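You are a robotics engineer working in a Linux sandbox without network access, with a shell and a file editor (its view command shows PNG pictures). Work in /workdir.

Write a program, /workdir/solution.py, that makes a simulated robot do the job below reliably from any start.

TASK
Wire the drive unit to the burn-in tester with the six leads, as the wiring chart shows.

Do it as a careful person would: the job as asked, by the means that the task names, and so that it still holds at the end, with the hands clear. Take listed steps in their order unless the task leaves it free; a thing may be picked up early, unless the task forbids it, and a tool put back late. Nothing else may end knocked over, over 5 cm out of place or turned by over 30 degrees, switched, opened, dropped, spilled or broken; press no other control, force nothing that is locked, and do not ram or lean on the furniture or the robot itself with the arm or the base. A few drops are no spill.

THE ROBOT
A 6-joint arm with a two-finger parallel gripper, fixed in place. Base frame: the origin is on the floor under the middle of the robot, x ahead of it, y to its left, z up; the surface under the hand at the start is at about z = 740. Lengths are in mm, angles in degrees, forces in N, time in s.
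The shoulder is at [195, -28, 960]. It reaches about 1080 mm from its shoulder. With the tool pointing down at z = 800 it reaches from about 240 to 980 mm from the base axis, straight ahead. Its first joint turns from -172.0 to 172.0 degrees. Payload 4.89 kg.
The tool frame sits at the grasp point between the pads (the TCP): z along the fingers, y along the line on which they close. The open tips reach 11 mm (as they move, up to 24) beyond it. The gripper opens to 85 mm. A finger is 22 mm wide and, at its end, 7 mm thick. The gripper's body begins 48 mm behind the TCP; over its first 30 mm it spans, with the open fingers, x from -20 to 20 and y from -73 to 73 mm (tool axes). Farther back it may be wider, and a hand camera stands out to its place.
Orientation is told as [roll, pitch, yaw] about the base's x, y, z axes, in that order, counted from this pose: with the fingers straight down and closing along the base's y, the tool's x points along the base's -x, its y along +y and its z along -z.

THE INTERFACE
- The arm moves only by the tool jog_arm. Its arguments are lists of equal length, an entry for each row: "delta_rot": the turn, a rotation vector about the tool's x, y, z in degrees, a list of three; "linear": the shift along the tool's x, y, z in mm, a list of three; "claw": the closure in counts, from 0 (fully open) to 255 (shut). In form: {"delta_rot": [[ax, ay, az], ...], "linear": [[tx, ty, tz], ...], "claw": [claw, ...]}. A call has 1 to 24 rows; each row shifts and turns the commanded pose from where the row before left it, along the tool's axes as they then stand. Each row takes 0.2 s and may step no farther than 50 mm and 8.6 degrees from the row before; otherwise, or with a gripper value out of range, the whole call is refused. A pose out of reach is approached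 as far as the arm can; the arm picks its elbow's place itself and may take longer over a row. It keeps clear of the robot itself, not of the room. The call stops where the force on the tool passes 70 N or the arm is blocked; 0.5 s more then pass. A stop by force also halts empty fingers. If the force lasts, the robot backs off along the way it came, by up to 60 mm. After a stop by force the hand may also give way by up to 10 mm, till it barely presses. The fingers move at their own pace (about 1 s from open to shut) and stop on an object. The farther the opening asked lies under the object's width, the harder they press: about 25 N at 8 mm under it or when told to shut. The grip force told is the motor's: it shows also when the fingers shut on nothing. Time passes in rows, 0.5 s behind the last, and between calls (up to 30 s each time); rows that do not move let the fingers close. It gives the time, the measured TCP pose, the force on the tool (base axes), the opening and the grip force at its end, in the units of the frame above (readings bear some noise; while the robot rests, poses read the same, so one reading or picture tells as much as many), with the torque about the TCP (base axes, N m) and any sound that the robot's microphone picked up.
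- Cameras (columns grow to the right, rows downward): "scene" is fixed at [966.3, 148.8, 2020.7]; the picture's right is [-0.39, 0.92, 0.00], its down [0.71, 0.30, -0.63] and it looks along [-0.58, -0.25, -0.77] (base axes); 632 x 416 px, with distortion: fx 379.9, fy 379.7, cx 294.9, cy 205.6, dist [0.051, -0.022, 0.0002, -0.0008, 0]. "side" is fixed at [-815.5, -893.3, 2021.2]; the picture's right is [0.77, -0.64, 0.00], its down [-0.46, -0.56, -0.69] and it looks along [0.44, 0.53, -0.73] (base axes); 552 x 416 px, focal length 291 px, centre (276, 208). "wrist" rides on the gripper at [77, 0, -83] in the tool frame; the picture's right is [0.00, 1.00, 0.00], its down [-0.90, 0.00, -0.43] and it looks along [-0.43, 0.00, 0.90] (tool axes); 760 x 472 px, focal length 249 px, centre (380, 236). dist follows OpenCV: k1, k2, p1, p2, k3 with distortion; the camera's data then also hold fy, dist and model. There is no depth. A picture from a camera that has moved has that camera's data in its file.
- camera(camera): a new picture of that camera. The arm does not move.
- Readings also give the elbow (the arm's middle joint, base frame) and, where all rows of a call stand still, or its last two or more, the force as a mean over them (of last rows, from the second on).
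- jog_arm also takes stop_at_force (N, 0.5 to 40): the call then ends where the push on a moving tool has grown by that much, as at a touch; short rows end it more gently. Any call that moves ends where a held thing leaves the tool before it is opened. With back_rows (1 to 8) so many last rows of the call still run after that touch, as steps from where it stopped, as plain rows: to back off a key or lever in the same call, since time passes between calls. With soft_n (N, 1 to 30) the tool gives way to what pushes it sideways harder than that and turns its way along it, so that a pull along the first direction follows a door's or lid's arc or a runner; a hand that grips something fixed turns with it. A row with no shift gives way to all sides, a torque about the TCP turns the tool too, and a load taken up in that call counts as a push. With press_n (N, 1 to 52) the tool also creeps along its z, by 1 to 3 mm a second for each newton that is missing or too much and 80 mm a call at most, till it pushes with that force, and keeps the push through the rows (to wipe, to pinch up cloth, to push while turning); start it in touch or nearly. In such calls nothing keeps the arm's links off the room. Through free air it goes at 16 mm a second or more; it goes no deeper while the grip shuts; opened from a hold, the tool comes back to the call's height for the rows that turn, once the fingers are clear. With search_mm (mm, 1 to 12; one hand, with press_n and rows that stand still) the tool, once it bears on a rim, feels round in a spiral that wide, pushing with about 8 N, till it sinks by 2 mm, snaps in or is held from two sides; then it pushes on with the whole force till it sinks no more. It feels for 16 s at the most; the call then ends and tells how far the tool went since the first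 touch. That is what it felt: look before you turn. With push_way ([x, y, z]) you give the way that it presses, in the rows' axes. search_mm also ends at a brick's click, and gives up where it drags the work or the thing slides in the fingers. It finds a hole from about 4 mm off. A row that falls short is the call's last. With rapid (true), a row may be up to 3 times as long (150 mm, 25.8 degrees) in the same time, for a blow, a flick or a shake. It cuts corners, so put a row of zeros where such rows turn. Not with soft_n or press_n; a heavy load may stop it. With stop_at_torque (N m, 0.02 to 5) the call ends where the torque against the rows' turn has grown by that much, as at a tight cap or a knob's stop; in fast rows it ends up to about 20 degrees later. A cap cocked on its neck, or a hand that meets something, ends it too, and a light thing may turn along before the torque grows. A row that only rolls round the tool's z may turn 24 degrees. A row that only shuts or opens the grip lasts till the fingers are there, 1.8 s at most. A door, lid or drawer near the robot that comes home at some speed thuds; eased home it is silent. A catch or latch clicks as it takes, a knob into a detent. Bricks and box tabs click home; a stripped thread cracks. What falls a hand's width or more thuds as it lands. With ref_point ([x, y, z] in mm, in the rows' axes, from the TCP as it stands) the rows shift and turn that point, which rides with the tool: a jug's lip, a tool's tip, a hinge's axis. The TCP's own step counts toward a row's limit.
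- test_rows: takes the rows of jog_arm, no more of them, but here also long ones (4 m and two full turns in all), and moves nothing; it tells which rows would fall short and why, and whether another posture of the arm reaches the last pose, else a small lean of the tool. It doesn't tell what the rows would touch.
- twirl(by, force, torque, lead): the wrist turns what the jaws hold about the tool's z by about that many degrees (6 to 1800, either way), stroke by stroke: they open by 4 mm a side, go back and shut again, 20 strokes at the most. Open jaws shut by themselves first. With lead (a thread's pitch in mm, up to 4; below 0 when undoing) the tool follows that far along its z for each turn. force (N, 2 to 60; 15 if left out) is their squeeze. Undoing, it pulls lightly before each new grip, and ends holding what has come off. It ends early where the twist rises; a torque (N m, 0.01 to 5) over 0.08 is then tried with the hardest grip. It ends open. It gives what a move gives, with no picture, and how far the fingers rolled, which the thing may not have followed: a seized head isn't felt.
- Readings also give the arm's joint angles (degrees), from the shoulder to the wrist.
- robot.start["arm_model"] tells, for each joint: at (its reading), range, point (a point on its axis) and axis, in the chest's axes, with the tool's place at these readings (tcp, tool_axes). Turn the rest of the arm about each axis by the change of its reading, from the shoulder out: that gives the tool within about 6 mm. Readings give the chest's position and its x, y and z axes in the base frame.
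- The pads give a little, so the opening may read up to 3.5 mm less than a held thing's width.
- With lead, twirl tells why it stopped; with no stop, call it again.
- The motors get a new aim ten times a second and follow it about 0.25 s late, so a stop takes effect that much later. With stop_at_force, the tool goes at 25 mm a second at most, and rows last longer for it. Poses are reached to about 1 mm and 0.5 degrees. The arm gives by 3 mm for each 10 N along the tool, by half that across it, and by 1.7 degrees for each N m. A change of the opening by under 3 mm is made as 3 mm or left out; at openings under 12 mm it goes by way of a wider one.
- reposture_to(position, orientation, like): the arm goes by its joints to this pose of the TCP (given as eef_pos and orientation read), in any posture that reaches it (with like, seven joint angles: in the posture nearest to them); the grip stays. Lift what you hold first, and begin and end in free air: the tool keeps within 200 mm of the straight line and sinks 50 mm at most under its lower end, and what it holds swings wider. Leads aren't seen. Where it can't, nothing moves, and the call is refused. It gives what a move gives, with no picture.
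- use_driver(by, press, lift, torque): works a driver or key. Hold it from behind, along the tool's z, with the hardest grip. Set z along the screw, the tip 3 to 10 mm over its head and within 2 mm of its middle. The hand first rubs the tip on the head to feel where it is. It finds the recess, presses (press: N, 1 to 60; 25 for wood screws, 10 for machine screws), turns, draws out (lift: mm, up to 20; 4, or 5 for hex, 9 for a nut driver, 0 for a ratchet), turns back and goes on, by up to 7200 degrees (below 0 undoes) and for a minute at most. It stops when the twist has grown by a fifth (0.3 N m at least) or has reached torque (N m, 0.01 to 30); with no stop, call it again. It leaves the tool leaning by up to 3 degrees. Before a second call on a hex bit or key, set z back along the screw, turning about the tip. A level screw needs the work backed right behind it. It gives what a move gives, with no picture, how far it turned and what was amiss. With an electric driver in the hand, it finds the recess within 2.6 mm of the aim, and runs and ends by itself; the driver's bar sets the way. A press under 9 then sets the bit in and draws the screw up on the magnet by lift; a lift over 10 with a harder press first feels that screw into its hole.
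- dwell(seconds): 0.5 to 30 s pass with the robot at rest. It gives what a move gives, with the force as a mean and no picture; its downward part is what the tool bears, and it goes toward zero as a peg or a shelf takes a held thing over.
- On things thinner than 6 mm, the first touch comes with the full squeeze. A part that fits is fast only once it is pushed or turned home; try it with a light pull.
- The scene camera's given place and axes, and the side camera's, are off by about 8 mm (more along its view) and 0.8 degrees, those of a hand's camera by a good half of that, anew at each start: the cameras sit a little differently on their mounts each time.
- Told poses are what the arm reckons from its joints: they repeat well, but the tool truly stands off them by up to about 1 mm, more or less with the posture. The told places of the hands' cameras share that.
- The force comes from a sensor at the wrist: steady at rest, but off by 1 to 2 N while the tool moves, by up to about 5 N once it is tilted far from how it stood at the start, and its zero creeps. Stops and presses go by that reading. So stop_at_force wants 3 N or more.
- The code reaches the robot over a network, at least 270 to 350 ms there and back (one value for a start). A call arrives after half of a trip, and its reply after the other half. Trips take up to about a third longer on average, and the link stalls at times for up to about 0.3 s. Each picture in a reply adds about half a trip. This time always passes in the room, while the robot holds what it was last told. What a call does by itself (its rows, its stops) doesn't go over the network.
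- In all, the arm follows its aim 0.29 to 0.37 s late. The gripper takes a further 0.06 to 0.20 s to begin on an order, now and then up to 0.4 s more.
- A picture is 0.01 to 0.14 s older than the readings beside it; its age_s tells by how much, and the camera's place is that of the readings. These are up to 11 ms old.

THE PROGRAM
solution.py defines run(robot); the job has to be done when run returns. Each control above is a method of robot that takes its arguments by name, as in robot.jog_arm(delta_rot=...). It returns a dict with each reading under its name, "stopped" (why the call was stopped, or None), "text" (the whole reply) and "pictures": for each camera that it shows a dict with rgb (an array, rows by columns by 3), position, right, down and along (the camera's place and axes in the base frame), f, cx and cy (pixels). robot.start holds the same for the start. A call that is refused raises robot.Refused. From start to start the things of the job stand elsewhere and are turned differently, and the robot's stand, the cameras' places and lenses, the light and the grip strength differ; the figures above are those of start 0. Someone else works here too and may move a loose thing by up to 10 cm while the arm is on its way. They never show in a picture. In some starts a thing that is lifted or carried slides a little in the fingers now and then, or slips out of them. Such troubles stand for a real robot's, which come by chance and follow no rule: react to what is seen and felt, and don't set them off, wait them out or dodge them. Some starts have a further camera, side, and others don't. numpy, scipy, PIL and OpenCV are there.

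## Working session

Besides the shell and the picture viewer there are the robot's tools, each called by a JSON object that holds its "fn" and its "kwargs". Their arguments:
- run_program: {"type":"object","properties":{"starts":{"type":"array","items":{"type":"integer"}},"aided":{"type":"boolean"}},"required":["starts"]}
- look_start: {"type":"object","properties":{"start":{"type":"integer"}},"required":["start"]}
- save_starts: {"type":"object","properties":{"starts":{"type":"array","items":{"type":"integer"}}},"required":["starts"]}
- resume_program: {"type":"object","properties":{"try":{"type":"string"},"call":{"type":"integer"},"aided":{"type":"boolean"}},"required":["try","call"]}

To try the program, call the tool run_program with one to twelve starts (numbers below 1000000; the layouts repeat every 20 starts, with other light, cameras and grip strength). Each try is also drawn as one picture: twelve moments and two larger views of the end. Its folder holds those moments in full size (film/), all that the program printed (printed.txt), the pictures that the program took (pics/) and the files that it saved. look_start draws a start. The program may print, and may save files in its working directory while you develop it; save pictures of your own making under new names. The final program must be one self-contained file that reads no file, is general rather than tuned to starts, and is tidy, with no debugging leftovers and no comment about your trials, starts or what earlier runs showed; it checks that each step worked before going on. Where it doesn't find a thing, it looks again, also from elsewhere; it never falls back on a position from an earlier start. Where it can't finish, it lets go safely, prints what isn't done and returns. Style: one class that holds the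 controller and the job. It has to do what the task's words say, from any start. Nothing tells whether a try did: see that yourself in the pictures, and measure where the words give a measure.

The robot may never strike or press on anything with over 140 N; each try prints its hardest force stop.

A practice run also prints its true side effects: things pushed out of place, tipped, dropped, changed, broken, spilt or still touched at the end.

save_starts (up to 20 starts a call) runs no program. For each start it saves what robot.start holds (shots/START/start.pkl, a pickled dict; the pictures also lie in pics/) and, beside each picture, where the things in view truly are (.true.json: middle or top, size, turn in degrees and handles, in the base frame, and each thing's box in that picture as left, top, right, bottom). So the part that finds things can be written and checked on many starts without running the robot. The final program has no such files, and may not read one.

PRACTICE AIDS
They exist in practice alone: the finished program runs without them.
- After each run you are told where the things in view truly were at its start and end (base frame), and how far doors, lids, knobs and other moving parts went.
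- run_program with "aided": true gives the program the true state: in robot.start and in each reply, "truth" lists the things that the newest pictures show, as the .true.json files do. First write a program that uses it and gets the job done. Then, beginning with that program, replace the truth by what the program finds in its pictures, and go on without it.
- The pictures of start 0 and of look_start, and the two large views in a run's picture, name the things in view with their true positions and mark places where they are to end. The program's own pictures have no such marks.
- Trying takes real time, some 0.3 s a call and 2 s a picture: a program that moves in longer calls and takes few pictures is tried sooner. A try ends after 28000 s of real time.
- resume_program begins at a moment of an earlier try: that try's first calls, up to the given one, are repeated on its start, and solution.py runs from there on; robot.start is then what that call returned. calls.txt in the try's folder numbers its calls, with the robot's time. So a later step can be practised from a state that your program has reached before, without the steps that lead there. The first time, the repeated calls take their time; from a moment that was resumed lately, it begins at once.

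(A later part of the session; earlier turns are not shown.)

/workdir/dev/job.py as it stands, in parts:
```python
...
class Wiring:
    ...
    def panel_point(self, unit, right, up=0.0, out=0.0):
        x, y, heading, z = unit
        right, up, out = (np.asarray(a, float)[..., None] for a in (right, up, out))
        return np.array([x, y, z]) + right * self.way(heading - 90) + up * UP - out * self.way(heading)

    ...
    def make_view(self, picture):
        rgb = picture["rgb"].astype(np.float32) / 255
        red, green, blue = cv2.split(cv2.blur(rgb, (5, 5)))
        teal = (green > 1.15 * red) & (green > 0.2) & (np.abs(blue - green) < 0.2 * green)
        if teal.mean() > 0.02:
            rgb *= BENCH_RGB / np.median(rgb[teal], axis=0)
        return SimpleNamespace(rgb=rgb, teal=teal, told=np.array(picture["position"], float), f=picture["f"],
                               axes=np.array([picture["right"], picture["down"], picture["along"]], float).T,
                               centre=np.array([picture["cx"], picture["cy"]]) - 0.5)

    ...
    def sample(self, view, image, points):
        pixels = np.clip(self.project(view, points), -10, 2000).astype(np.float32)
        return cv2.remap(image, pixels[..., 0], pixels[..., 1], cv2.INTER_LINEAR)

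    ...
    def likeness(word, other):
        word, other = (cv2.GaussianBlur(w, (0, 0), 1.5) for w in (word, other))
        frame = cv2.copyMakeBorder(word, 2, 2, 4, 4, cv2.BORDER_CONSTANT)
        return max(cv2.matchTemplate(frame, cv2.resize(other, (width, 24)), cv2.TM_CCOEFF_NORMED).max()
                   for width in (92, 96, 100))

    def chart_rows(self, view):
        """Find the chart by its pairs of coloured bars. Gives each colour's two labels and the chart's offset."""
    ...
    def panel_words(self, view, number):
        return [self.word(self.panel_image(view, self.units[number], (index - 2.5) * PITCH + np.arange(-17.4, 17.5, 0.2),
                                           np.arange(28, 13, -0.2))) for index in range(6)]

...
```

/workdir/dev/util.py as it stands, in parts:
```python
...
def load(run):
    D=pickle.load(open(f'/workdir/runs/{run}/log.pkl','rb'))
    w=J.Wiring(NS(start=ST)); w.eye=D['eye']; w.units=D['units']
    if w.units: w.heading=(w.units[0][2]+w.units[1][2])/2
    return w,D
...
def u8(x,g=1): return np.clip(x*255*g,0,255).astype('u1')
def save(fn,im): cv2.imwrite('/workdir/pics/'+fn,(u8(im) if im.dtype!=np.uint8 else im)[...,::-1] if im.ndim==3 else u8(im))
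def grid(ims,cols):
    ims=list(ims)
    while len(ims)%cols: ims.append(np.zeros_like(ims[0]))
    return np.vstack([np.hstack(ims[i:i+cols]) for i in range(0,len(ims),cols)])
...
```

{"fn": "run_program", "kwargs": {"starts": [1,2,12,7]}}

```text
start 1: the program ran to its end; ended at 328 s after 195 calls; force stops 1, the hardest at 70 N; side effects: none; picture: runs/009_start1/film.png
truly, at the start (base frame, mm): red test lead middle [432.0, -470.0, 742.0]; red test plug middle [559.0, -529.0, 746.0], turned -124.0 degrees; red test plug middle [534.0, -565.0, 746.0], turned -124.0 degrees; black test lead middle [714.0, -221.0, 742.0]; black test plug middle [763.0, -351.0, 746.0], turned -169.0 degrees; black test plug middle [719.0, -360.0, 746.0], turned -169.0 degrees; white test lead middle [225.0, -753.0, 742.0]; white test plug middle [363.0, -752.0, 745.0], turned -99.0 degrees; white test plug middle [356.0, -795.0, 745.0], turned -99.0 degrees; yellow test lead middle [550.0, -333.0, 742.0]; yellow test plug middle [678.0, -388.0, 746.0], turned -122.0 degrees; yellow test plug middle [655.0, -425.0, 746.0], turned -122.0 degrees; blue test lead middle [326.0, -556.0, 742.0]; blue test plug middle [453.0, -614.0, 746.0], turned -124.0 degrees; blue test plug middle [428.0, -651.0, 746.0], turned -124.0 degrees; green test lead middle [489.0, -400.0, 742.0]
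truly, at the end (base frame, mm): red test lead middle [435.0, -516.0, 751.0]; red test plug middle [578.0, -531.0, 746.0], turned -119.0 degrees; red test plug middle [518.0, -647.0, 780.0], turned -135.0 degrees; black test lead middle [553.0, -521.0, 785.0]; black test plug middle [722.0, -442.0, 780.0], turned -132.0 degrees; black test plug middle [543.0, -621.0, 780.0], turned -135.0 degrees; white test lead middle [355.0, -621.0, 751.0]; white test plug middle [370.0, -755.0, 745.0], turned -174.0 degrees; white test plug middle [441.0, -723.0, 780.0], turned -135.0 degrees; yellow test lead middle [510.0, -575.0, 784.0]; yellow test plug middle [672.0, -493.0, 780.0], turned -134.0 degrees; yellow test plug middle [417.0, -749.0, 780.0], turned -136.0 degrees; blue test lead middle [479.0, -509.0, 760.0]; blue test plug middle [647.0, -518.0, 780.0], turned -135.0 degrees; blue test plug middle [493.0, -672.0, 780.0], turned -135.0 degrees; green test lead middle [519.0, -440.0, 749.0]
10 seated

start 2: the program ran to its end; ended at 351 s after 218 calls; force stops 1, the hardest at 70 N; side effects: none; picture: runs/009_start2/film.png
truly, at the start (base frame, mm): red test lead middle [308.0, -341.0, 743.0]; red test plug middle [375.0, -463.0, 746.0], turned -159.0 degrees; red test plug middle [334.0, -479.0, 746.0], turned -160.0 degrees; black test lead middle [458.0, -273.0, 742.0]; black test plug middle [595.0, -297.0, 746.0], turned -109.0 degrees; black test plug middle [581.0, -338.0, 746.0], turned -109.0 degrees; white test lead middle [155.0, -591.0, 742.0]; white test plug middle [250.0, -692.0, 745.0], turned -146.0 degrees; white test plug middle [213.0, -717.0, 745.0], turned -146.0 degrees; yellow test lead middle [359.0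, -302.0, 745.0]; yellow test plug middle [497.0, -341.0, 746.0], turned -115.0 degrees; yellow test plug middle [469.0, -385.0, 746.0], turned -122.0 degrees; blue test lead middle [239.0, -508.0, 742.0]; blue test plug middle [342.0, -603.0, 746.0], turned -142.0 degrees; blue test plug middle [307.0, -630.0, 746.0], turned -142.0 degrees; green test lead middle [406.0, -362.0, 743.0]
truly, at the end (base frame, mm): red test lead middle [331.0, -521.0, 757.0]; red test plug middle [478.0, -480.0, 746.0], turned -59.0 degrees; red test plug middle [412.0, -612.0, 780.0], turned -135.0 degrees; black test lead middle [515.0, -460.0, 790.0]; black test plug middle [617.0, -406.0, 780.0], turned -135.0 degrees; black test plug middle [437.0, -585.0, 780.0], turned -136.0 degrees; white test lead middle [420.0, -513.0, 777.0]; white test plug middle [591.0, -431.0, 780.0], turned -135.0 degrees; white test plug middle [335.0, -687.0, 780.0], turned -138.0 degrees; yellow test lead middle [380.0, -532.0, 769.0]; yellow test plug middle [311.0, -713.0, 780.0], turned -137.0 degrees; yellow test plug middle [564.0, -455.0, 780.0], turned -135.0 degrees; blue test lead middle [297.0, -528.0, 751.0]; blue test plug middle [368.0, -632.0, 746.0], turned -163.0 degrees; blue test plug middle [387.0, -637.0, 780.0], turned -135.0 degrees; green test lead middle [365.0, -516.0, 767.0]
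11 seated

start 12: the program ran to its end; ended at 383 s after 214 calls; force stops 0; side effects: none; picture: runs/009_start12/film.png
truly, at the start (base frame, mm): red test lead middle [286.0, -366.0, 744.0]; red test plug middle [337.0, -504.0, 746.0], turned -172.0 degrees; red test plug middle [275.0, -500.0, 746.0], turned -168.0 degrees; black test lead middle [475.0, -150.0, 742.0]; black test plug middle [557.0, -264.0, 746.0], turned -153.0 degrees; black test plug middle [518.0, -283.0, 746.0], turned -153.0 degrees; white test lead middle [106.0, -579.0, 743.0]; white test plug middle [165.0, -705.0, 745.0], turned -163.0 degrees; white test plug middle [122.0, -715.0, 745.0], turned -164.0 degrees; yellow test lead middle [386.0, -237.0, 742.0]; yellow test plug middle [484.0, -336.0, 746.0], turned -144.0 degrees; yellow test plug middle [449.0, -362.0, 746.0], turned -144.0 degrees; blue test lead middle [62.0, -500.0, 743.0]; blue test plug middle [200.0, -517.0, 746.0], turned -113.0 degrees; blue test plug middle [189.0, -559.0, 746.0], turned -103.0 degrees; green test lead middle [243.0, -364.0, 743.0]
truly, at the end (base frame, mm): red test lead middle [378.0, -472.0, 770.0]; red test plug middle [525.0, -408.0, 748.0], turned -176.0 degrees; red test plug middle [341.0, -612.0, 780.0], turned -135.0 degrees; black test lead middle [380.0, -429.0, 764.0]; black test plug middle [546.0, -406.0, 780.0], turned -135.0 degrees; black test plug middle [367.0, -586.0, 780.0], turned -135.0 degrees; white test lead middle [345.0, -509.0, 780.0]; white test plug middle [520.0, -432.0, 781.0], turned -134.0 degrees; white test plug middle [261.0, -683.0, 781.0], turned -140.0 degrees; yellow test lead middle [327.0, -529.0, 772.0];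 yellow test plug middle [495.0, -458.0, 780.0], turned -134.0 degrees; yellow test plug middle [227.0, -700.0, 747.0], turned 21.0 degrees; blue test lead middle [327.0, -473.0, 765.0]; blue test plug middle [470.0, -483.0, 780.0], turned -135.0 degrees; blue test plug middle [315.0, -636.0, 780.0], turned -135.0 degrees; green test lead middle [358.0, -386.0, 748.0]
9 seated

start 7: the program ran to its end; ended at 27 s after 21 calls; force stops 0; side effects: none; picture: runs/009_start7/film.png
truly, at the start (base frame, mm): red test lead middle [327.0, -387.0, 745.0]; red test plug middle [463.0, -415.0, 746.0], turned -112.0 degrees; red test plug middle [448.0, -458.0, 746.0], turned -114.0 degrees; black test lead middle [604.0, -131.0, 742.0]; black test plug middle [706.0, -226.0, 746.0], turned -142.0 degrees; black test plug middle [671.0, -253.0, 746.0], turned -142.0 degrees; white test lead middle [143.0, -550.0, 742.0]; white test plug middle [280.0, -574.0, 745.0], turned -109.0 degrees; white test plug middle [265.0, -615.0, 745.0], turned -109.0 degrees; yellow test lead middle [477.0, -228.0, 742.0]; yellow test plug middle [606.0, -283.0, 746.0], turned -122.0 degrees; yellow test plug middle [582.0, -320.0, 746.0], turned -122.0 degrees; blue test lead middle [289.0, -427.0, 742.0]; blue test plug middle [375.0, -548.0, 746.0], turned -153.0 degrees; blue test plug middle [328.0, -552.0, 746.0], turned -149.0 degrees; green test lead middle [443.0, -344.0, 742.0]
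truly, at the end (base frame, mm): red test lead middle [327.0, -387.0, 745.0]; red test plug middle [463.0, -415.0, 746.0], turned -112.0 degrees; red test plug middle [448.0, -458.0, 746.0], turned -114.0 degrees; black test lead middle [604.0, -131.0, 742.0]; black test plug middle [706.0, -226.0, 746.0], turned -142.0 degrees; black test plug middle [671.0, -253.0, 746.0], turned -142.0 degrees; white test lead middle [143.0, -550.0, 742.0]; white test plug middle [280.0, -574.0, 745.0], turned -109.0 degrees; white test plug middle [265.0, -615.0, 745.0], turned -109.0 degrees; yellow test lead middle [477.0, -228.0, 742.0]; yellow test plug middle [606.0, -283.0, 746.0], turned -122.0 degrees; yellow test plug middle [582.0, -320.0, 746.0], turned -122.0 degrees; blue test lead middle [289.0, -427.0, 742.0]; blue test plug middle [375.0, -548.0, 746.0], turned -153.0 degrees; blue test plug middle [328.0, -552.0, 746.0], turned -149.0 degrees; green test lead middle [443.0, -344.0, 742.0]
0 seated
```

```bash
cd /workdir; cut -c1-200 runs/009_start1/notes.txt; ls runs/009_start1 runs/009_start1/pics | head -30
```

```text
23s p7 c15 [3.16 0.64 0.11 0.55 -0.07 -0.08] {'red': (0, 1), 'yellow': (3, 5), 'green': (5, 3), 'blue': (4, 2), 'black': (1, 0), 'white': (2, 4)}
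26s p8 c17 green [[0.83 368.10] [0.82 368.10]]
29s p9 c19 top 0 0.90 [611.06 -466.27 746.09] 322.00 True 0
33s p10 c21 pre 0.85 3.00 0.00 0.00
35s p10 c22 down [-0.26 -0.50 -0.25] [-0.10 -0.30 0.80]
37s p10 c23 grip 13.90 [0.03 -0.29 1.19]
42s p11 c26 front 13.90 [0.20 0.10 0.30]
47s p12 c29 push 11.68 True stopped in row 13: the force on the tool changed by as much as was asked; the commanded pose now lies on the row's line, as far along as the tool got [-0.80 0.60 0.50]
53s p13 c33 green [[0.65 364.10]]
55s p14 c35 top 1 0.10 [627.20 -549.26 746.09] 309.00 False 57
58s p15 c37 blue [[0.85 371.10] [0.83 370.10]]
61s p16 c39 top 1 0.91 [428.35 -651.52 746.09] 326.00 True 0
64s p17 c41 pre 0.86 3.00 -0.00 0.00
66s p17 c42 down [0.58 0.13 -0.45] [0.00 -0.10 0.50]
68s p17 c43 grip 12.00 [0.13 -0.23 1.24]
74s p18 c46 front 12.00 [0.10 0.10 0.40]
80s p19 c49 push 16.28 True stopped in row 15: the force on the tool changed by as much as was asked; the commanded pose now lies on the row's line, as far along as the tool got [-2.10 -1.10 0.20]
85s p20 c53 blue [[0.83 357.10]]
88s p21 c55 top 0 0.90 [489.33 -631.42 746.09] 313.00 True 0
91s p22 c57 pre 0.86 3.99 -0.83 -1.00
93s p22 c58 down [-0.55 0.13 0.15] [0.20 -0.10 0.70]
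95s p22 c59 grip 11.50 [0.30 -0.12 0.93]
101s p23 c62 front 11.50 [0.00 -0.50 0.40]
107s p24 c65 push 15.49 True stopped in row 16: the force on the tool changed by as much as was asked; the commanded pose now lies on the row's line, as far along as the tool got [-0.50 0.50 1.50]
112s p25 c69 black [[0.69 327.10] [0.68 328.10]]
116s p26 c71 top 0 0.65 [763.71 -351.58 746.09] 282.00 True 0
120s p27 c73 pre 0.69 3.00 -0.31 -1.00
122s p27 c74 down [0.14 0.21 -0.35] [0.10 -0.50 1.30]
124s p27 c75 grip 12.50 [-0.10 -0.41 1.27]
129s p28 c78 front 12.50 [0.10 -0.20 0.80]
135s p29 c81 push 16.37 True stopped in row 16: the force on the tool changed by as much as was asked; the commanded pose now lies on the row's line, as far along as the tool got [1.70 -2.20 1.10]
140s p30 c85 black [[0.66 46.10]]
144s p31 c87 top 1 0.68 [738.22 -362.20 746.09] 0.00 True 0
148s p32 c89 pre 0.77 2.50 -0.50 0.00
151s p32 c90 down [0.76 -0.30 -0.25] [0.00 0.50 0.10]
152s p32 c91 grip 12.00 [0.21 0.29 1.05]
159s p33 c94 front 12.00 [0.20 -0.10 0.80]
165s p34 c97 push 16.43 True stopped in row 16: the force on the tool changed by as much as was asked; the commanded pose now lies on the row's line, as far along as the tool got [-2.50 -1.50 0.40]
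170s p35 c101 red [[0.84 371.10] [0.81 370.10]]
173s p36 c103 top 1 0.88 [534.73 -565.79 746.09] 326.00 True 23
176s p37 c105 pre 0.76 2.50 -0.50 0.00
178s p37 c106 down [0.18 -1.49 7.05] [-0.50 -2.80 13.10]
180s p37 c107 grip 8.90 [-0.39 -4.01 14.16]
187s p38 c111 red [[0.84 372.10] [0.83 373.10]]
189s p39 c113 top 1 0.88 [542.16 -576.13 746.09] 328.00 True 0
192s p40 c115 pre 0.75 6.00 -0.50 0.00
194s p40 c116 down [0.54 0.73 -0.15] [0.60 -0.10 1.50]
196s p40 c117 grip 12.00 [0.04 -0.19 1.41]
201s p41 c120 front 11.50 [0.00 -0.50 1.20]
207s p42 c123 push 15.81 True stopped in row 15: the force on the tool changed by as much as was asked; the commanded pose now lies on the row's line, as far along as the tool got [-1.40 0.60 0.30]
212s p43 c127 red [[0.82 373.10]]
214s p44 c129 top 0 0.88 [577.01 -533.19 746.09] 328.00 True 165
217s p45 c131 pre 0.80 3.99 -0.83 -1.00
220s p45 c132 down [0.57 -0.42 6.35] [-0.80 1.50 15.20]
221s p45 c133 grip 13.20 [-1.17 4.18 17.51]
226s p46 c136 front 0.00 [-0.20 0.40 0.80]
232s p47 c139 push 19.20 False stopped in row 17: the force on the tool changed by as much as was asked; the commanded pose now lies on the row's line, as far along as the tool got [-1.20 1.00 0.80]
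238s p48 c143 yellow [[0.85 374.10] [0.83 375.10]]
242s p49 c145 top 0 0.92 [679.07 -388.34 746.09] 329.00 True 0
245s p50 c147 pre 0.85 2.49 -0.81 -1.00
248s p50 c148 down [-0.27 -0.25 0.75] [0.10 0.10 0.90]
250s p50 c149 grip 12.00 [-0.23 -0.36 2.12]
255s p51 c152 front 12.00 [-0.70 0.30 0.30]
261s p52 c155 push 16.45 True stopped in row 16: the force on the tool changed by as much as was asked; the commanded pose now lies on the row's line, as far along as the tool got [-1.60 0.40 0.50]
265s p53 c159 yellow [[0.78 44.10]]
269s p54 c161 top 1 0.87 [674.69 -435.14 746.09] 0.00 True 48
272s p55 c163 pre 0.69 4.49 -0.84 -1.00
274s p55 c164 down [0.59 -0.12 1.75] [2.90 0.80 7.00]
276s p55 c165 grip 11.50 [2.57 1.07 6.24]
283s p56 c168 front 11.50 [0.30 0.40 0.40]
289s p57 c171 push 15.27 True stopped in row 15: the force on the tool changed by as much as was asked; the commanded pose now lies on the row's line, as far along as the tool got [-0.70 1.20 -0.70]
294s p58 c175 white [[0.82 392.10] [0.79 392.10]]
297s p59 c177 top 1 0.89 [356.09 -796.29 746.09] 351.00 True 0
301s p60 c179 pre 0.87 3.50 0.00 0.00
303s p60 c180 down [-0.08 -0.11 -0.15] [0.10 0.10 0.80]
305s p60 c181 grip 13.90 [0.25 0.23 0.41]
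310s p61 c184 front 13.90 [0.30 0.10 0.80]
316s p62 c187 push 12.08 True stopped in row 14: the force on the tool changed by as much as was asked; the commanded pose now lies on the row's line, as far along as the tool got [-1.50 1.50 2.40]
321s p63 c191 white [[0.73 355.10]]
324s p64 c193 top 0 0.07 [437.94 -754.69 746.09] 304.00 False 428
runs/009_start1:
calls.txt
film
film.png
log.pkl
notes.txt
pics
printed.txt
solution.py

runs/009_start1/pics:
000_scene.json
000_scene.png
000_side.json
000_side.png
000_wrist.json
000_wrist.png
003_wrist.json
003_wrist.png
006_wrist.json
006_wrist.png
008_wrist.json
008_wrist.png
011_wrist.json
011_wrist.png
013_wrist.json
013_wrist.png
016_wrist.json
016_wrist.png
018_wrist.json
```

View /workdir/runs/009_start1/film.png

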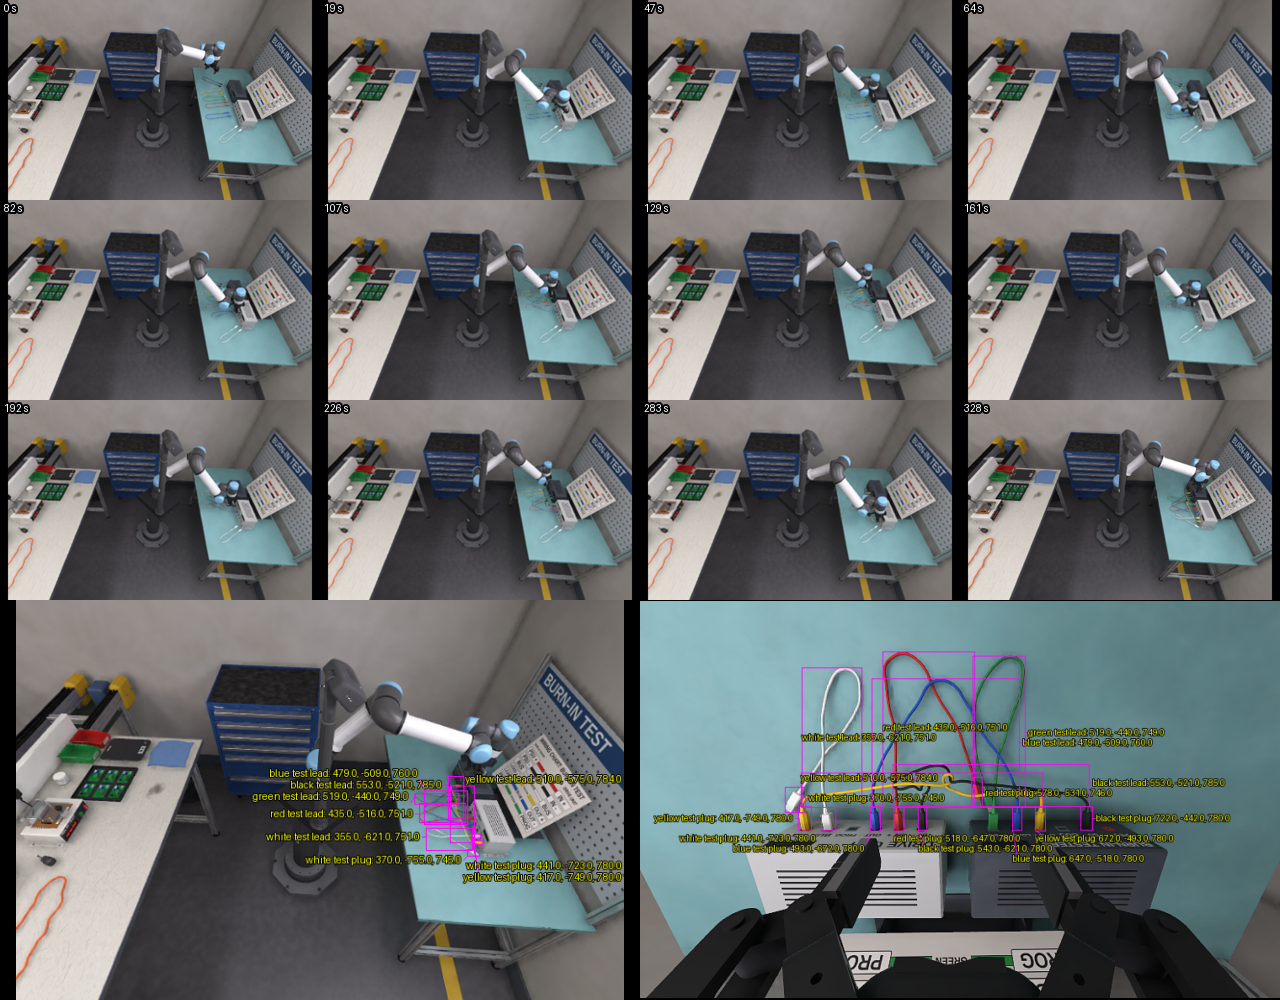

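```bash
cd /workdir/dev && cat > seq.py <<'E'
# seq.py run [min height] : ortho views of the overview pictures
from util import *
r=sys.argv[1]; w,D=load(r)
ims=[]
lo=int(sys.argv[2]) if len(sys.argv)>2 else 0
hi=int(sys.argv[3]) if len(sys.argv)>3 else 9999
for i,L in enumerate(D['log']):
    if i>7 and lo<=i<=hi and L['pic']['position'][2]>1050:
        v=w.make_view(L['pic'])
        R,O=np.meshgrid(np.arange(-400,400,1.3),np.arange(-20,330,1.3))
        im=u8(w.sample(v,v.rgb,w.panel_point(w.middle,R,-34,O)),1.1).copy()
        cv2.putText(im,f"p{i} {L['t']:.0f}s",(5,262),0,.5,(0,0,0),1); ims.append(im)
save('seq.png',grid(ims[:18],3))
E
python seq.py 009_start1; cd ..; grep -n -i -E "70|force" runs/009_start1/calls.txt | head -5; sed -n 1,5p runs/009_start1/calls.txt; cat runs/009_start7/notes.txt
```

```text
70:70 115.8 s jog_arm
100:100 170.1 s jog_arm
101:101 170.4 s camera
170:170 284.9 s jog_arm
1 1.7 s jog_arm
2 4.1 s jog_arm
3 4.4 s camera
4 6.3 s jog_arm
5 6.5 s camera
```

View /workdir/pics/seq.png

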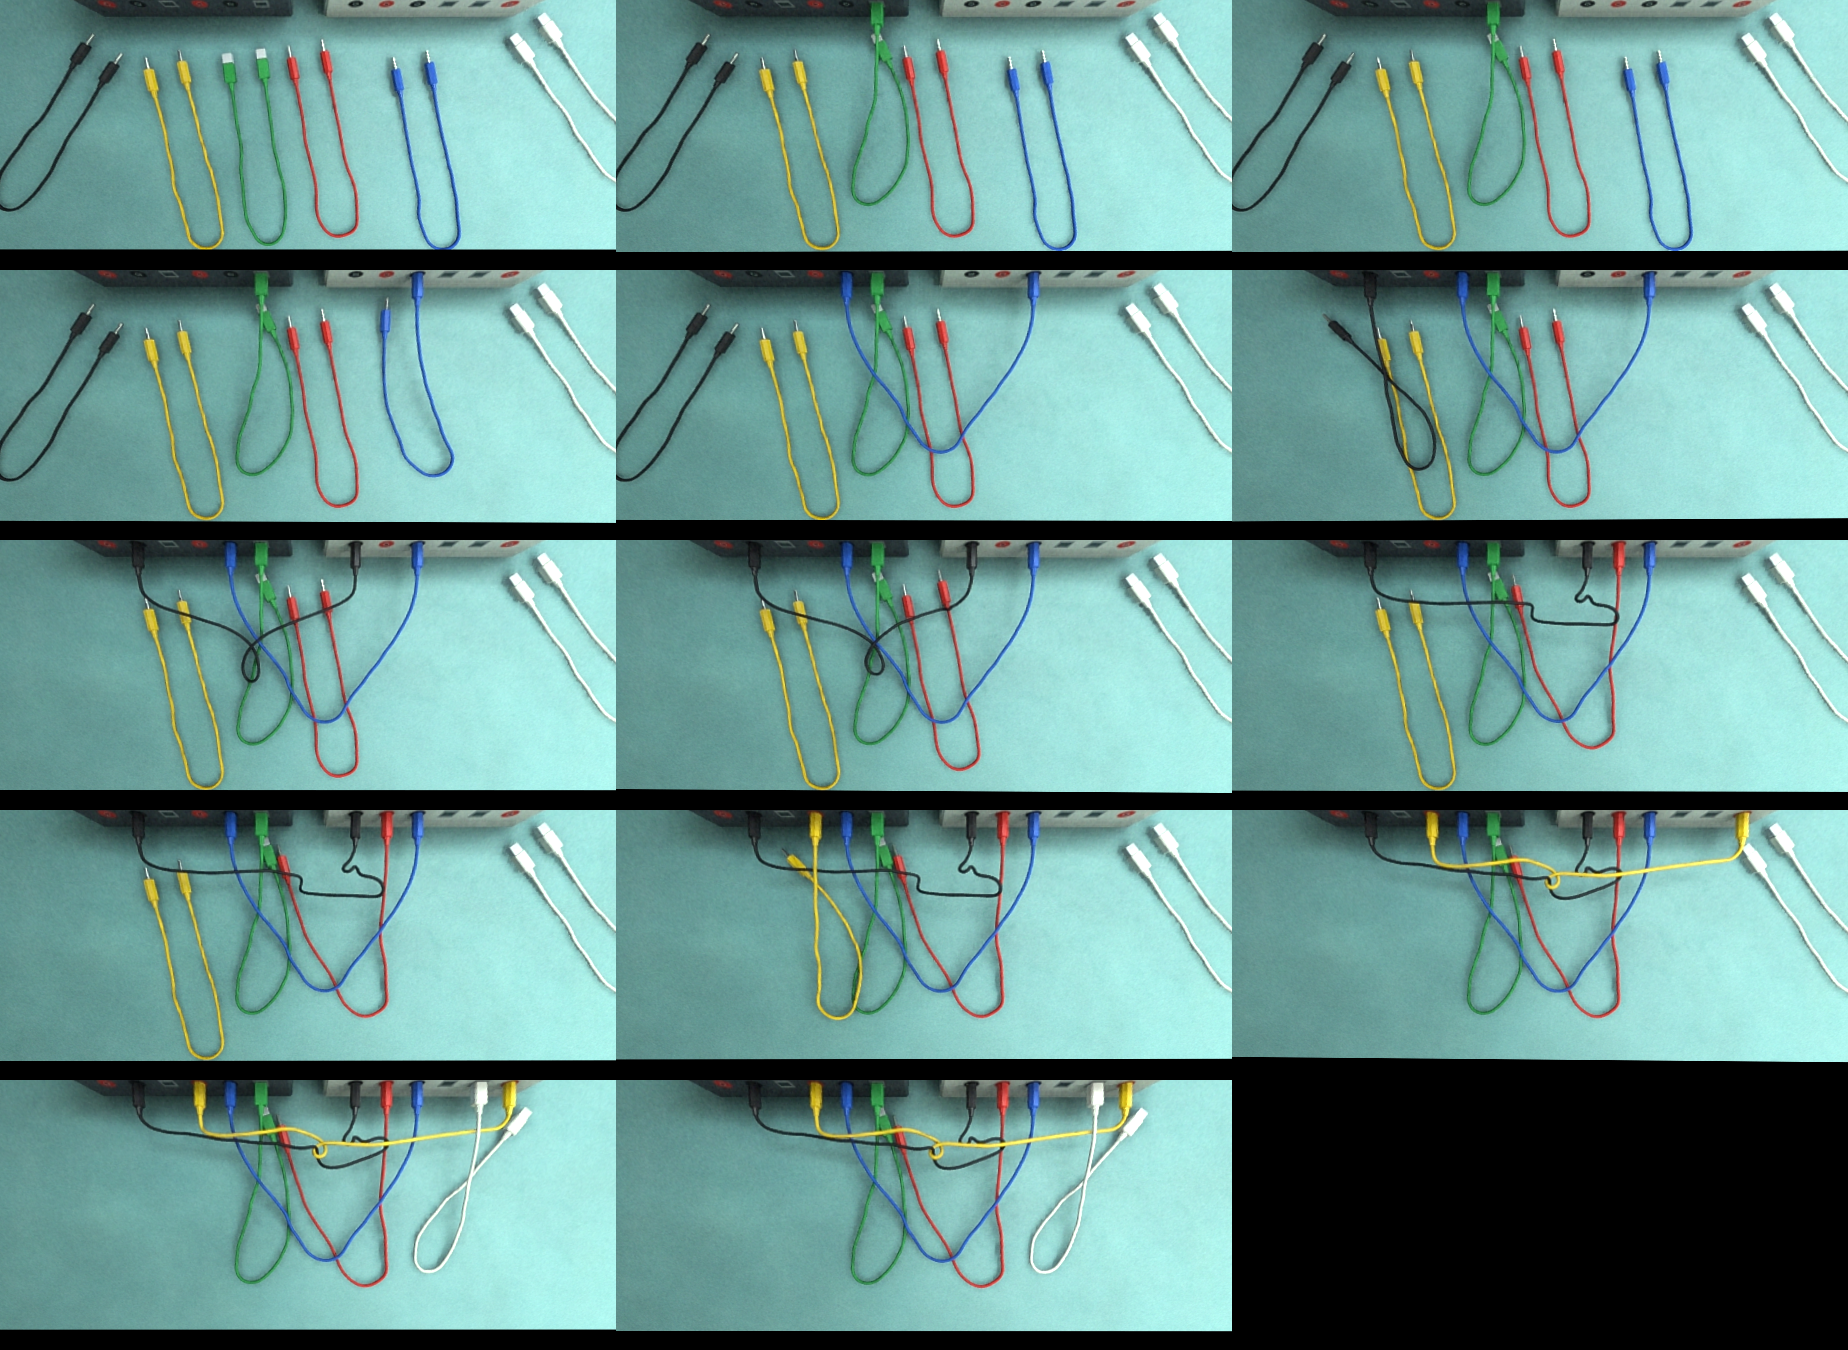

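```bash
cd /workdir/dev && python seq.py 009_start12 && cp ../pics/seq.png ../pics/seq2.png; grep -v -E " (pre|down|front) " ../runs/009_start12/notes.txt | sed 's/stopped in row.*got//' | cut -c1-260 | tail -n +2 | awk '{printf "%s | ", $0} /push|search/ {print ""}' | cut -c1-420; cat > t4.py <<'E'
from util import *
w,D=load('009_start7')
print(len(D['log']),w.eye,w.units)
pw=[w.panel_words(w.make_view(D['log'][4+n]['pic']),n) for n in (0,1)]
for L in D['log'][7:]:
    res=w.chart_rows(w.make_view(L['pic']))
    if res is None: print('none'); continue
    for n in (0,1):
        S=np.array([[w.likeness(res[0][c][n],p) for p in pw[n]] for c in res[0]]); print(S.max(1))
save('t1.png',grid([u8(w.make_view(L['pic']).rgb,.8)[::-1,::-1] for L in D['log'][7:]],2))
E
python t4.py
```

```text
28s p8 c17 green [[0.84 375.05] [0.84 386.05]] | 31s p9 c19 top 0 0.90 [375.73 -395.89 745.96] 341.00 True 0 | 39s p10 c23 grip 13.90 [0.94 -0.43 0.18] | 49s p12 c29 push 6.64 False  [-1.00 1.20 0.90] | 
54s p13 c33 green [[0.82 350.05] [0.67 364.05]] | 57s p14 c35 top 0 0.34 [444.84 -510.01 745.96] 315.00 False 28 | 60s p15 c37 blue [[0.86 382.05] [0.85 393.05]] | 63s p16 c39 top 1 0.91 [188.56 -559.21 745.96] 347.00 True 0 | 70s p17 c43 grip 12.20 [1.08 -0.88 -0.28] | 82s p19 c49 push 14.87 True  [6.10 -5.90 -3.20] | 
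87s p20 c53 blue [[0.85 393.05]] | 90s p21 c55 top 0 0.90 [245.72 -488.46 745.96] 348.00 True 0 | 97s p22 c59 grip 11.60 [1.04 -0.82 -0.29] | 110s p24 c65 push 16.08 True  [0.20 0.80 -2.10] | 
115s p25 c69 black [[0.74 344.05] [0.70 343.05]] | 118s p26 c71 top 0 0.65 [556.52 -263.39 745.96] 297.00 True 0 | 125s p27 c75 grip 12.20 [0.86 0.44 -0.44] | 137s p29 c81 push 16.81 True  [0.70 0.80 -1.30] | 
142s p30 c85 black [[0.63 71.05]] | 146s p31 c87 top 1 0.69 [546.43 -278.20 745.96] 26.00 True 0 | 154s p32 c91 grip 11.90 [0.58 -0.96 -0.11] | 167s p34 c97 push 15.45 True  [1.50 3.20 -0.30] | 
172s p35 c101 red [[0.87 320.05] [0.87 323.05]] | 175s p36 c103 top 1 0.92 [274.16 -501.39 745.96] 275.00 True 0 | 183s p37 c107 grip 12.20 [0.85 0.65 -0.50] | 193s p39 c113 push 0.53 False  [0.40 0.70 -0.70] | 
200s p39 c114 search 18.07 True [0.65 0.65 3.06] time_s: 200.3 | 
eef_pos: [331.5, -602.1, 803.7] | orientation: [0.2, -11.0, -45.1] | force: [-0.1, 0.1, -2.5] | mean force: [-4.8, 5.67, -0.14] | torque: [0.07, 0.1, -0.04] | opening: 11.6 | gripper_force: 27.9 | joint angles: [-79.8, 33.9, 0.0, 103.1, 146.0, 83.6, -34.2] | elbow: [109.0, -232.0, 1313.1] | joints allow a turn about the tool's z of: [210.0, -140.0] | the tool went since the first touch: [13.0, -12.1, 3.9] | chest pos
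248s p48 c144 red [[0.85 42.05]] | 251s p49 c146 top 0 0.91 [576.31 -333.69 745.96] 0.00 False 0 | 255s p50 c148 yellow [[0.84 352.05] [0.80 352.05]] | 258s p51 c150 top 0 0.91 [483.72 -337.35 745.96] 304.00 True 0 | 265s p52 c154 grip 12.20 [1.17 -0.43 -0.47] | 277s p54 c160 push 17.80 True  [2.40 -0.40 -1.50] | 
282s p55 c164 yellow [[0.83 57.05]] | 286s p56 c166 top 1 0.88 [492.08 -378.49 745.96] 10.00 True 0 | 294s p57 c170 grip 11.90 [0.79 -0.82 0.49] | 307s p59 c176 push 16.64 False  [-2.00 3.40 7.80] | 
314s p60 c180 white [[0.83 292.05] [0.82 290.05]] | 318s p61 c182 top 1 0.91 [123.75 -688.01 745.96] 246.00 True 0 | 328s p62 c186 grip 13.90 [0.23 1.19 -0.18] | 339s p64 c192 push 2.16 False  [1.30 0.60 -1.00] | 
342s p64 c193 search 10.57 False [0.32 0.32 1.94] time_s: 342.5 | 
eef_pos: [252.4, -676.4, 803.4] | orientation: [1.0, -11.4, -45.2] | force: [-0.6, 1.3, -0.8] | mean force: [-4.94, 7.97, 0.66] | torque: [-0.1, 0.15, -0.04] | opening: 13.9 | gripper_force: 27.7 | joint angles: [-88.1, 38.3, 0.0, 94.5, 140.6, 81.5, -42.4] | elbow: [75.9, -262.9, 1294.0] | joints allow a turn about the tool's z of: [210.0, -130.0] | the tool went since the first touch: [6.2, -5.5, 2.2] | chest positi
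377s p69 c210 search 14.88 True [0.70 0.70 2.29] time_s: 376.9 | 
eef_pos: [511.8, -423.0, 803.4] | orientation: [-0.2, -10.5, -45.5] | force: [0.1, 1.9, -0.2] | mean force: [-4.51, 6.96, 1.59] | torque: [-0.08, 0.02, 0.02] | opening: 13.9 | gripper_force: 27.0 | joint angles: [-56.3, 30.1, 0.0, 110.8, 151.3, 88.2, -10.7] | elbow: [183.8, -173.8, 1328.1] | joints allow a turn about the tool's z of: [180.0, -160.0] | the tool went since the first touch: [9.1, -8.2, 1.7] | chest posi
11 [ 0.72 -6.42 -6.37  0.27 -0.23  0.26] [array([ 655.61, -377.33,  -44.96,  779.93]), array([ 450.55, -582.13,  -45.01,  780.1 ])]
[0.93 0.94 0.94 0.94 0.94 0.94]
[0.97 0.96 0.93 0.77 0.99 0.97]
[0.94 0.91 0.94 0.94 0.94 0.87]
[0.97 0.96 0.96 0.81 0.99 0.96]
[0.94 0.95 0.93 0.95 0.95 0.94]
[0.97 0.97 0.94 0.81 0.99 0.94]
[0.93 0.95 0.93 0.95 0.95 0.92]
[0.96 0.97 0.93 0.78 0.98 0.94]
```

View /workdir/pics/seq2.png

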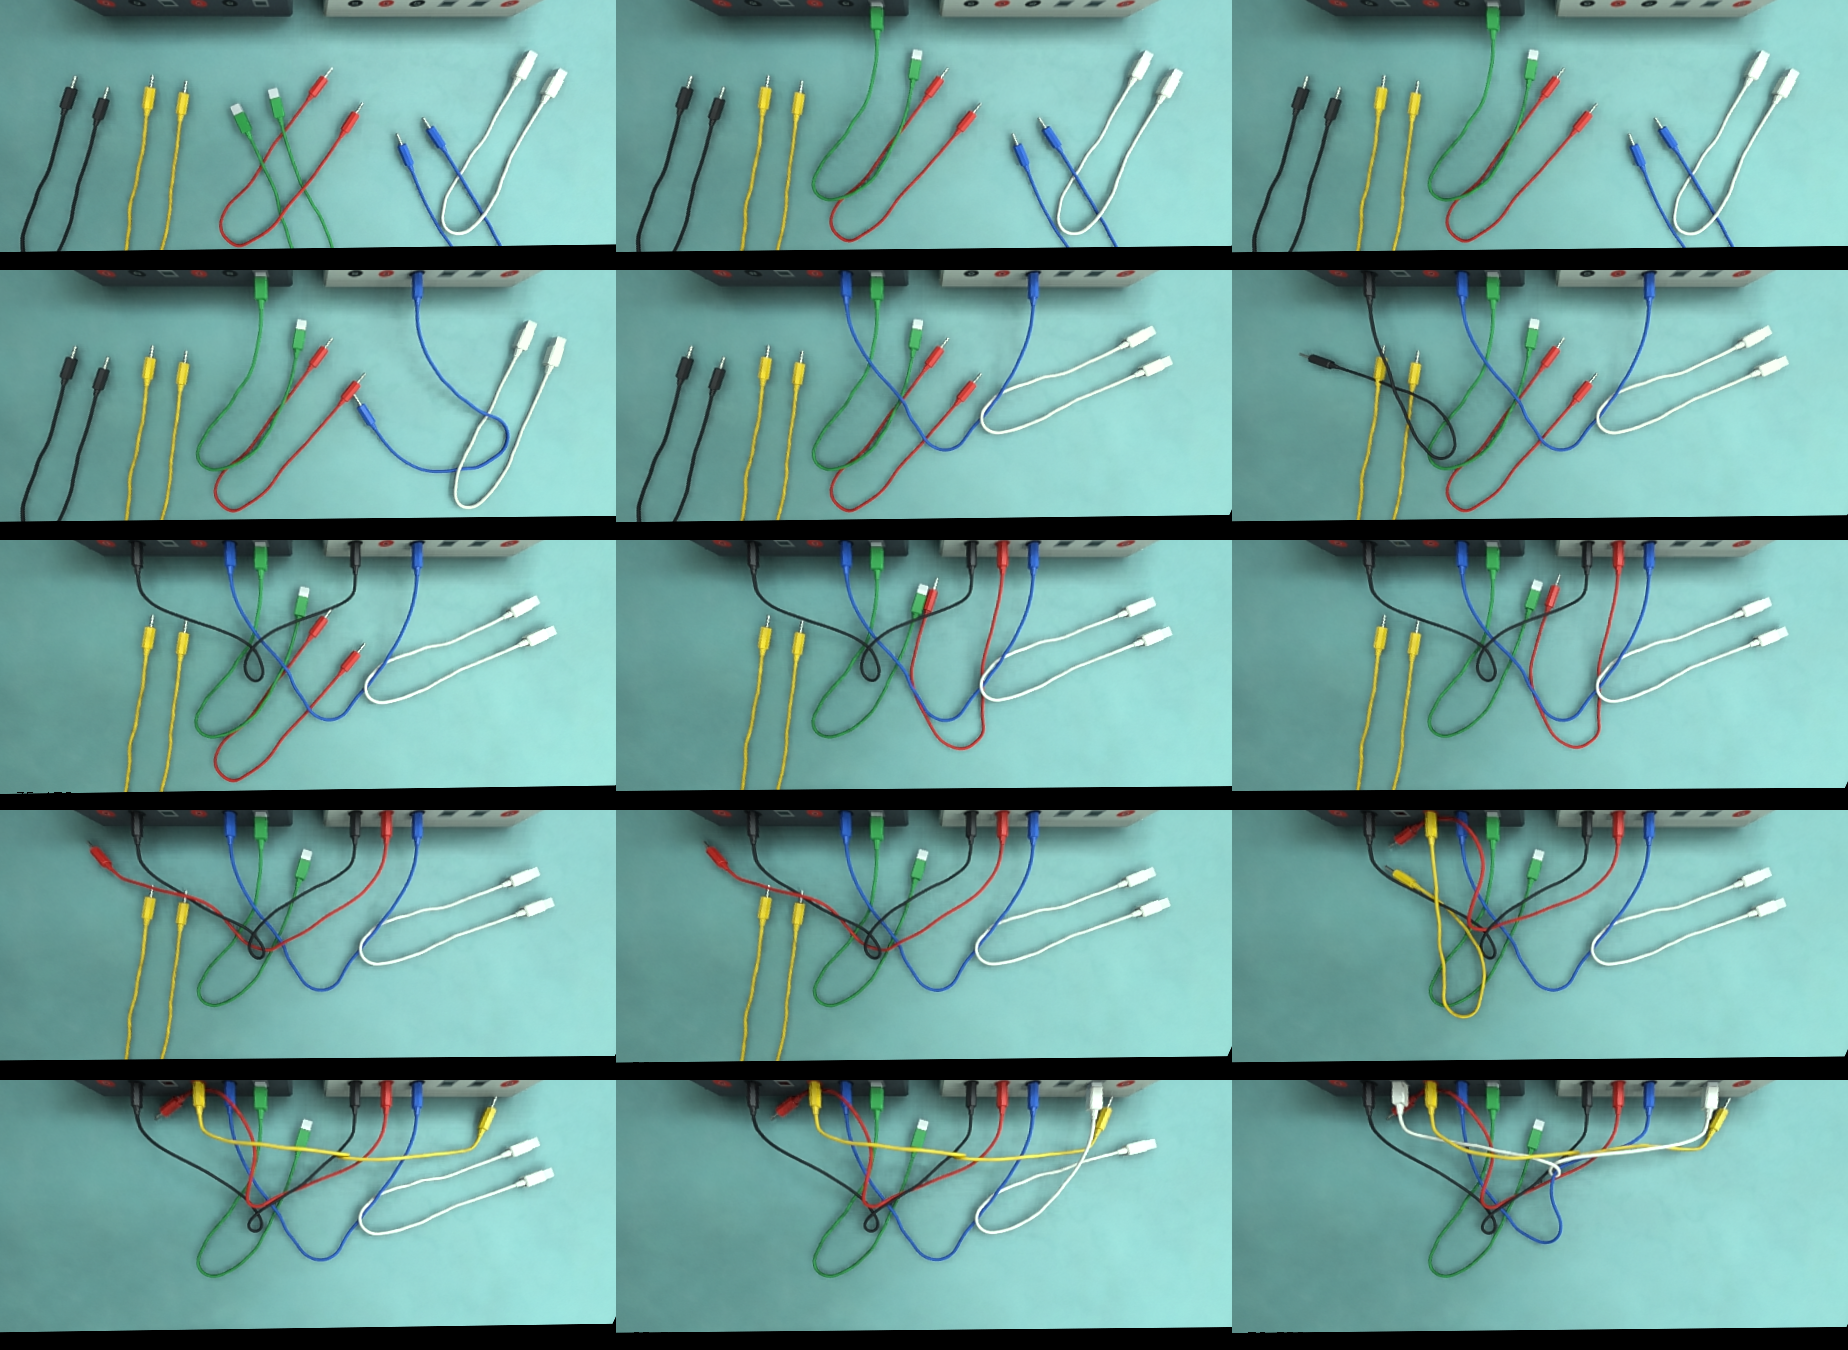

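```bash
cd /workdir/dev && cat > hand.py <<'E'
from util import *
r=sys.argv[1]; w,D=load(r)
ims=[]
for i,L in enumerate(D['log']):
    if i>7 and L['opening']<16:
        v=w.make_view(L['pic'])
        im=u8(v.rgb[190:350,335:425][::-1,::-1],1.1)
        im=cv2.resize(im,None,fx=1.7,fy=1.7,interpolation=cv2.INTER_CUBIC)
        cv2.putText(im,f"p{i}",(3,14),0,.5,(255,255,0),1); ims.append(im)
save(sys.argv[2],grid(ims,12))
E
python hand.py 009_start12 a.png; python hand.py 009_start1 b.png; python - <<'E'
import cv2,numpy as np
cv2.imwrite('../pics/t1.png',np.vstack([cv2.imread('../pics/a.png'),cv2.imread('../pics/b.png')]))
E
grep -E " (push|search|front) " ../runs/009_start12/notes.txt | sed 's/stopped in row.*got//' | cut -c1-70 | paste - - 
```

```text
44s p11 c26 front 13.90 [1.00 0.00 -0.30]	49s p12 c29 push 6.64 False  [-1.00 1.20 0.90]
76s p18 c46 front 12.20 [1.00 -0.20 -0.50]	82s p19 c49 push 14.87 True  [6.10 -5.90 -3.20]
103s p23 c62 front 11.60 [1.00 -0.10 -0.80]	110s p24 c65 push 16.08 True  [0.20 0.80 -2.10]
131s p28 c78 front 12.20 [0.80 -0.10 -0.50]	137s p29 c81 push 16.81 True  [0.70 0.80 -1.30]
161s p33 c94 front 11.90 [1.00 0.00 -0.70]	167s p34 c97 push 15.45 True  [1.50 3.20 -0.30]
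188s p38 c110 front 11.60 [0.80 0.10 -0.60]	193s p39 c113 push 0.53 False  [0.40 0.70 -0.70]
200s p39 c114 search 18.07 True [0.65 0.65 3.06] time_s: 200.3	238s p46 c137 front 8.50 [0.90 0.00 -0.20]
242s p47 c140 push 8.75 False stopped in row 8: the held thing left th	271s p53 c157 front 12.20 [0.80 -0.30 -0.60]
277s p54 c160 push 17.80 True  [2.40 -0.40 -1.50]	301s p58 c173 front 2.40 [1.30 -0.20 -0.70]
307s p59 c176 push 16.64 False  [-2.00 3.40 7.80]	334s p63 c189 front 13.90 [0.90 -0.50 -0.90]
339s p64 c192 push 2.16 False  [1.30 0.60 -1.00]	342s p64 c193 search 10.57 False [0.32 0.32 1.94] time_s: 342.5
368s p68 c206 front 13.90 [0.40 -0.30 -0.70]	372s p69 c209 push 2.86 False  [1.50 1.50 2.10]
377s p69 c210 search 14.88 True [0.70 0.70 2.29] time_s: 376.9	
```

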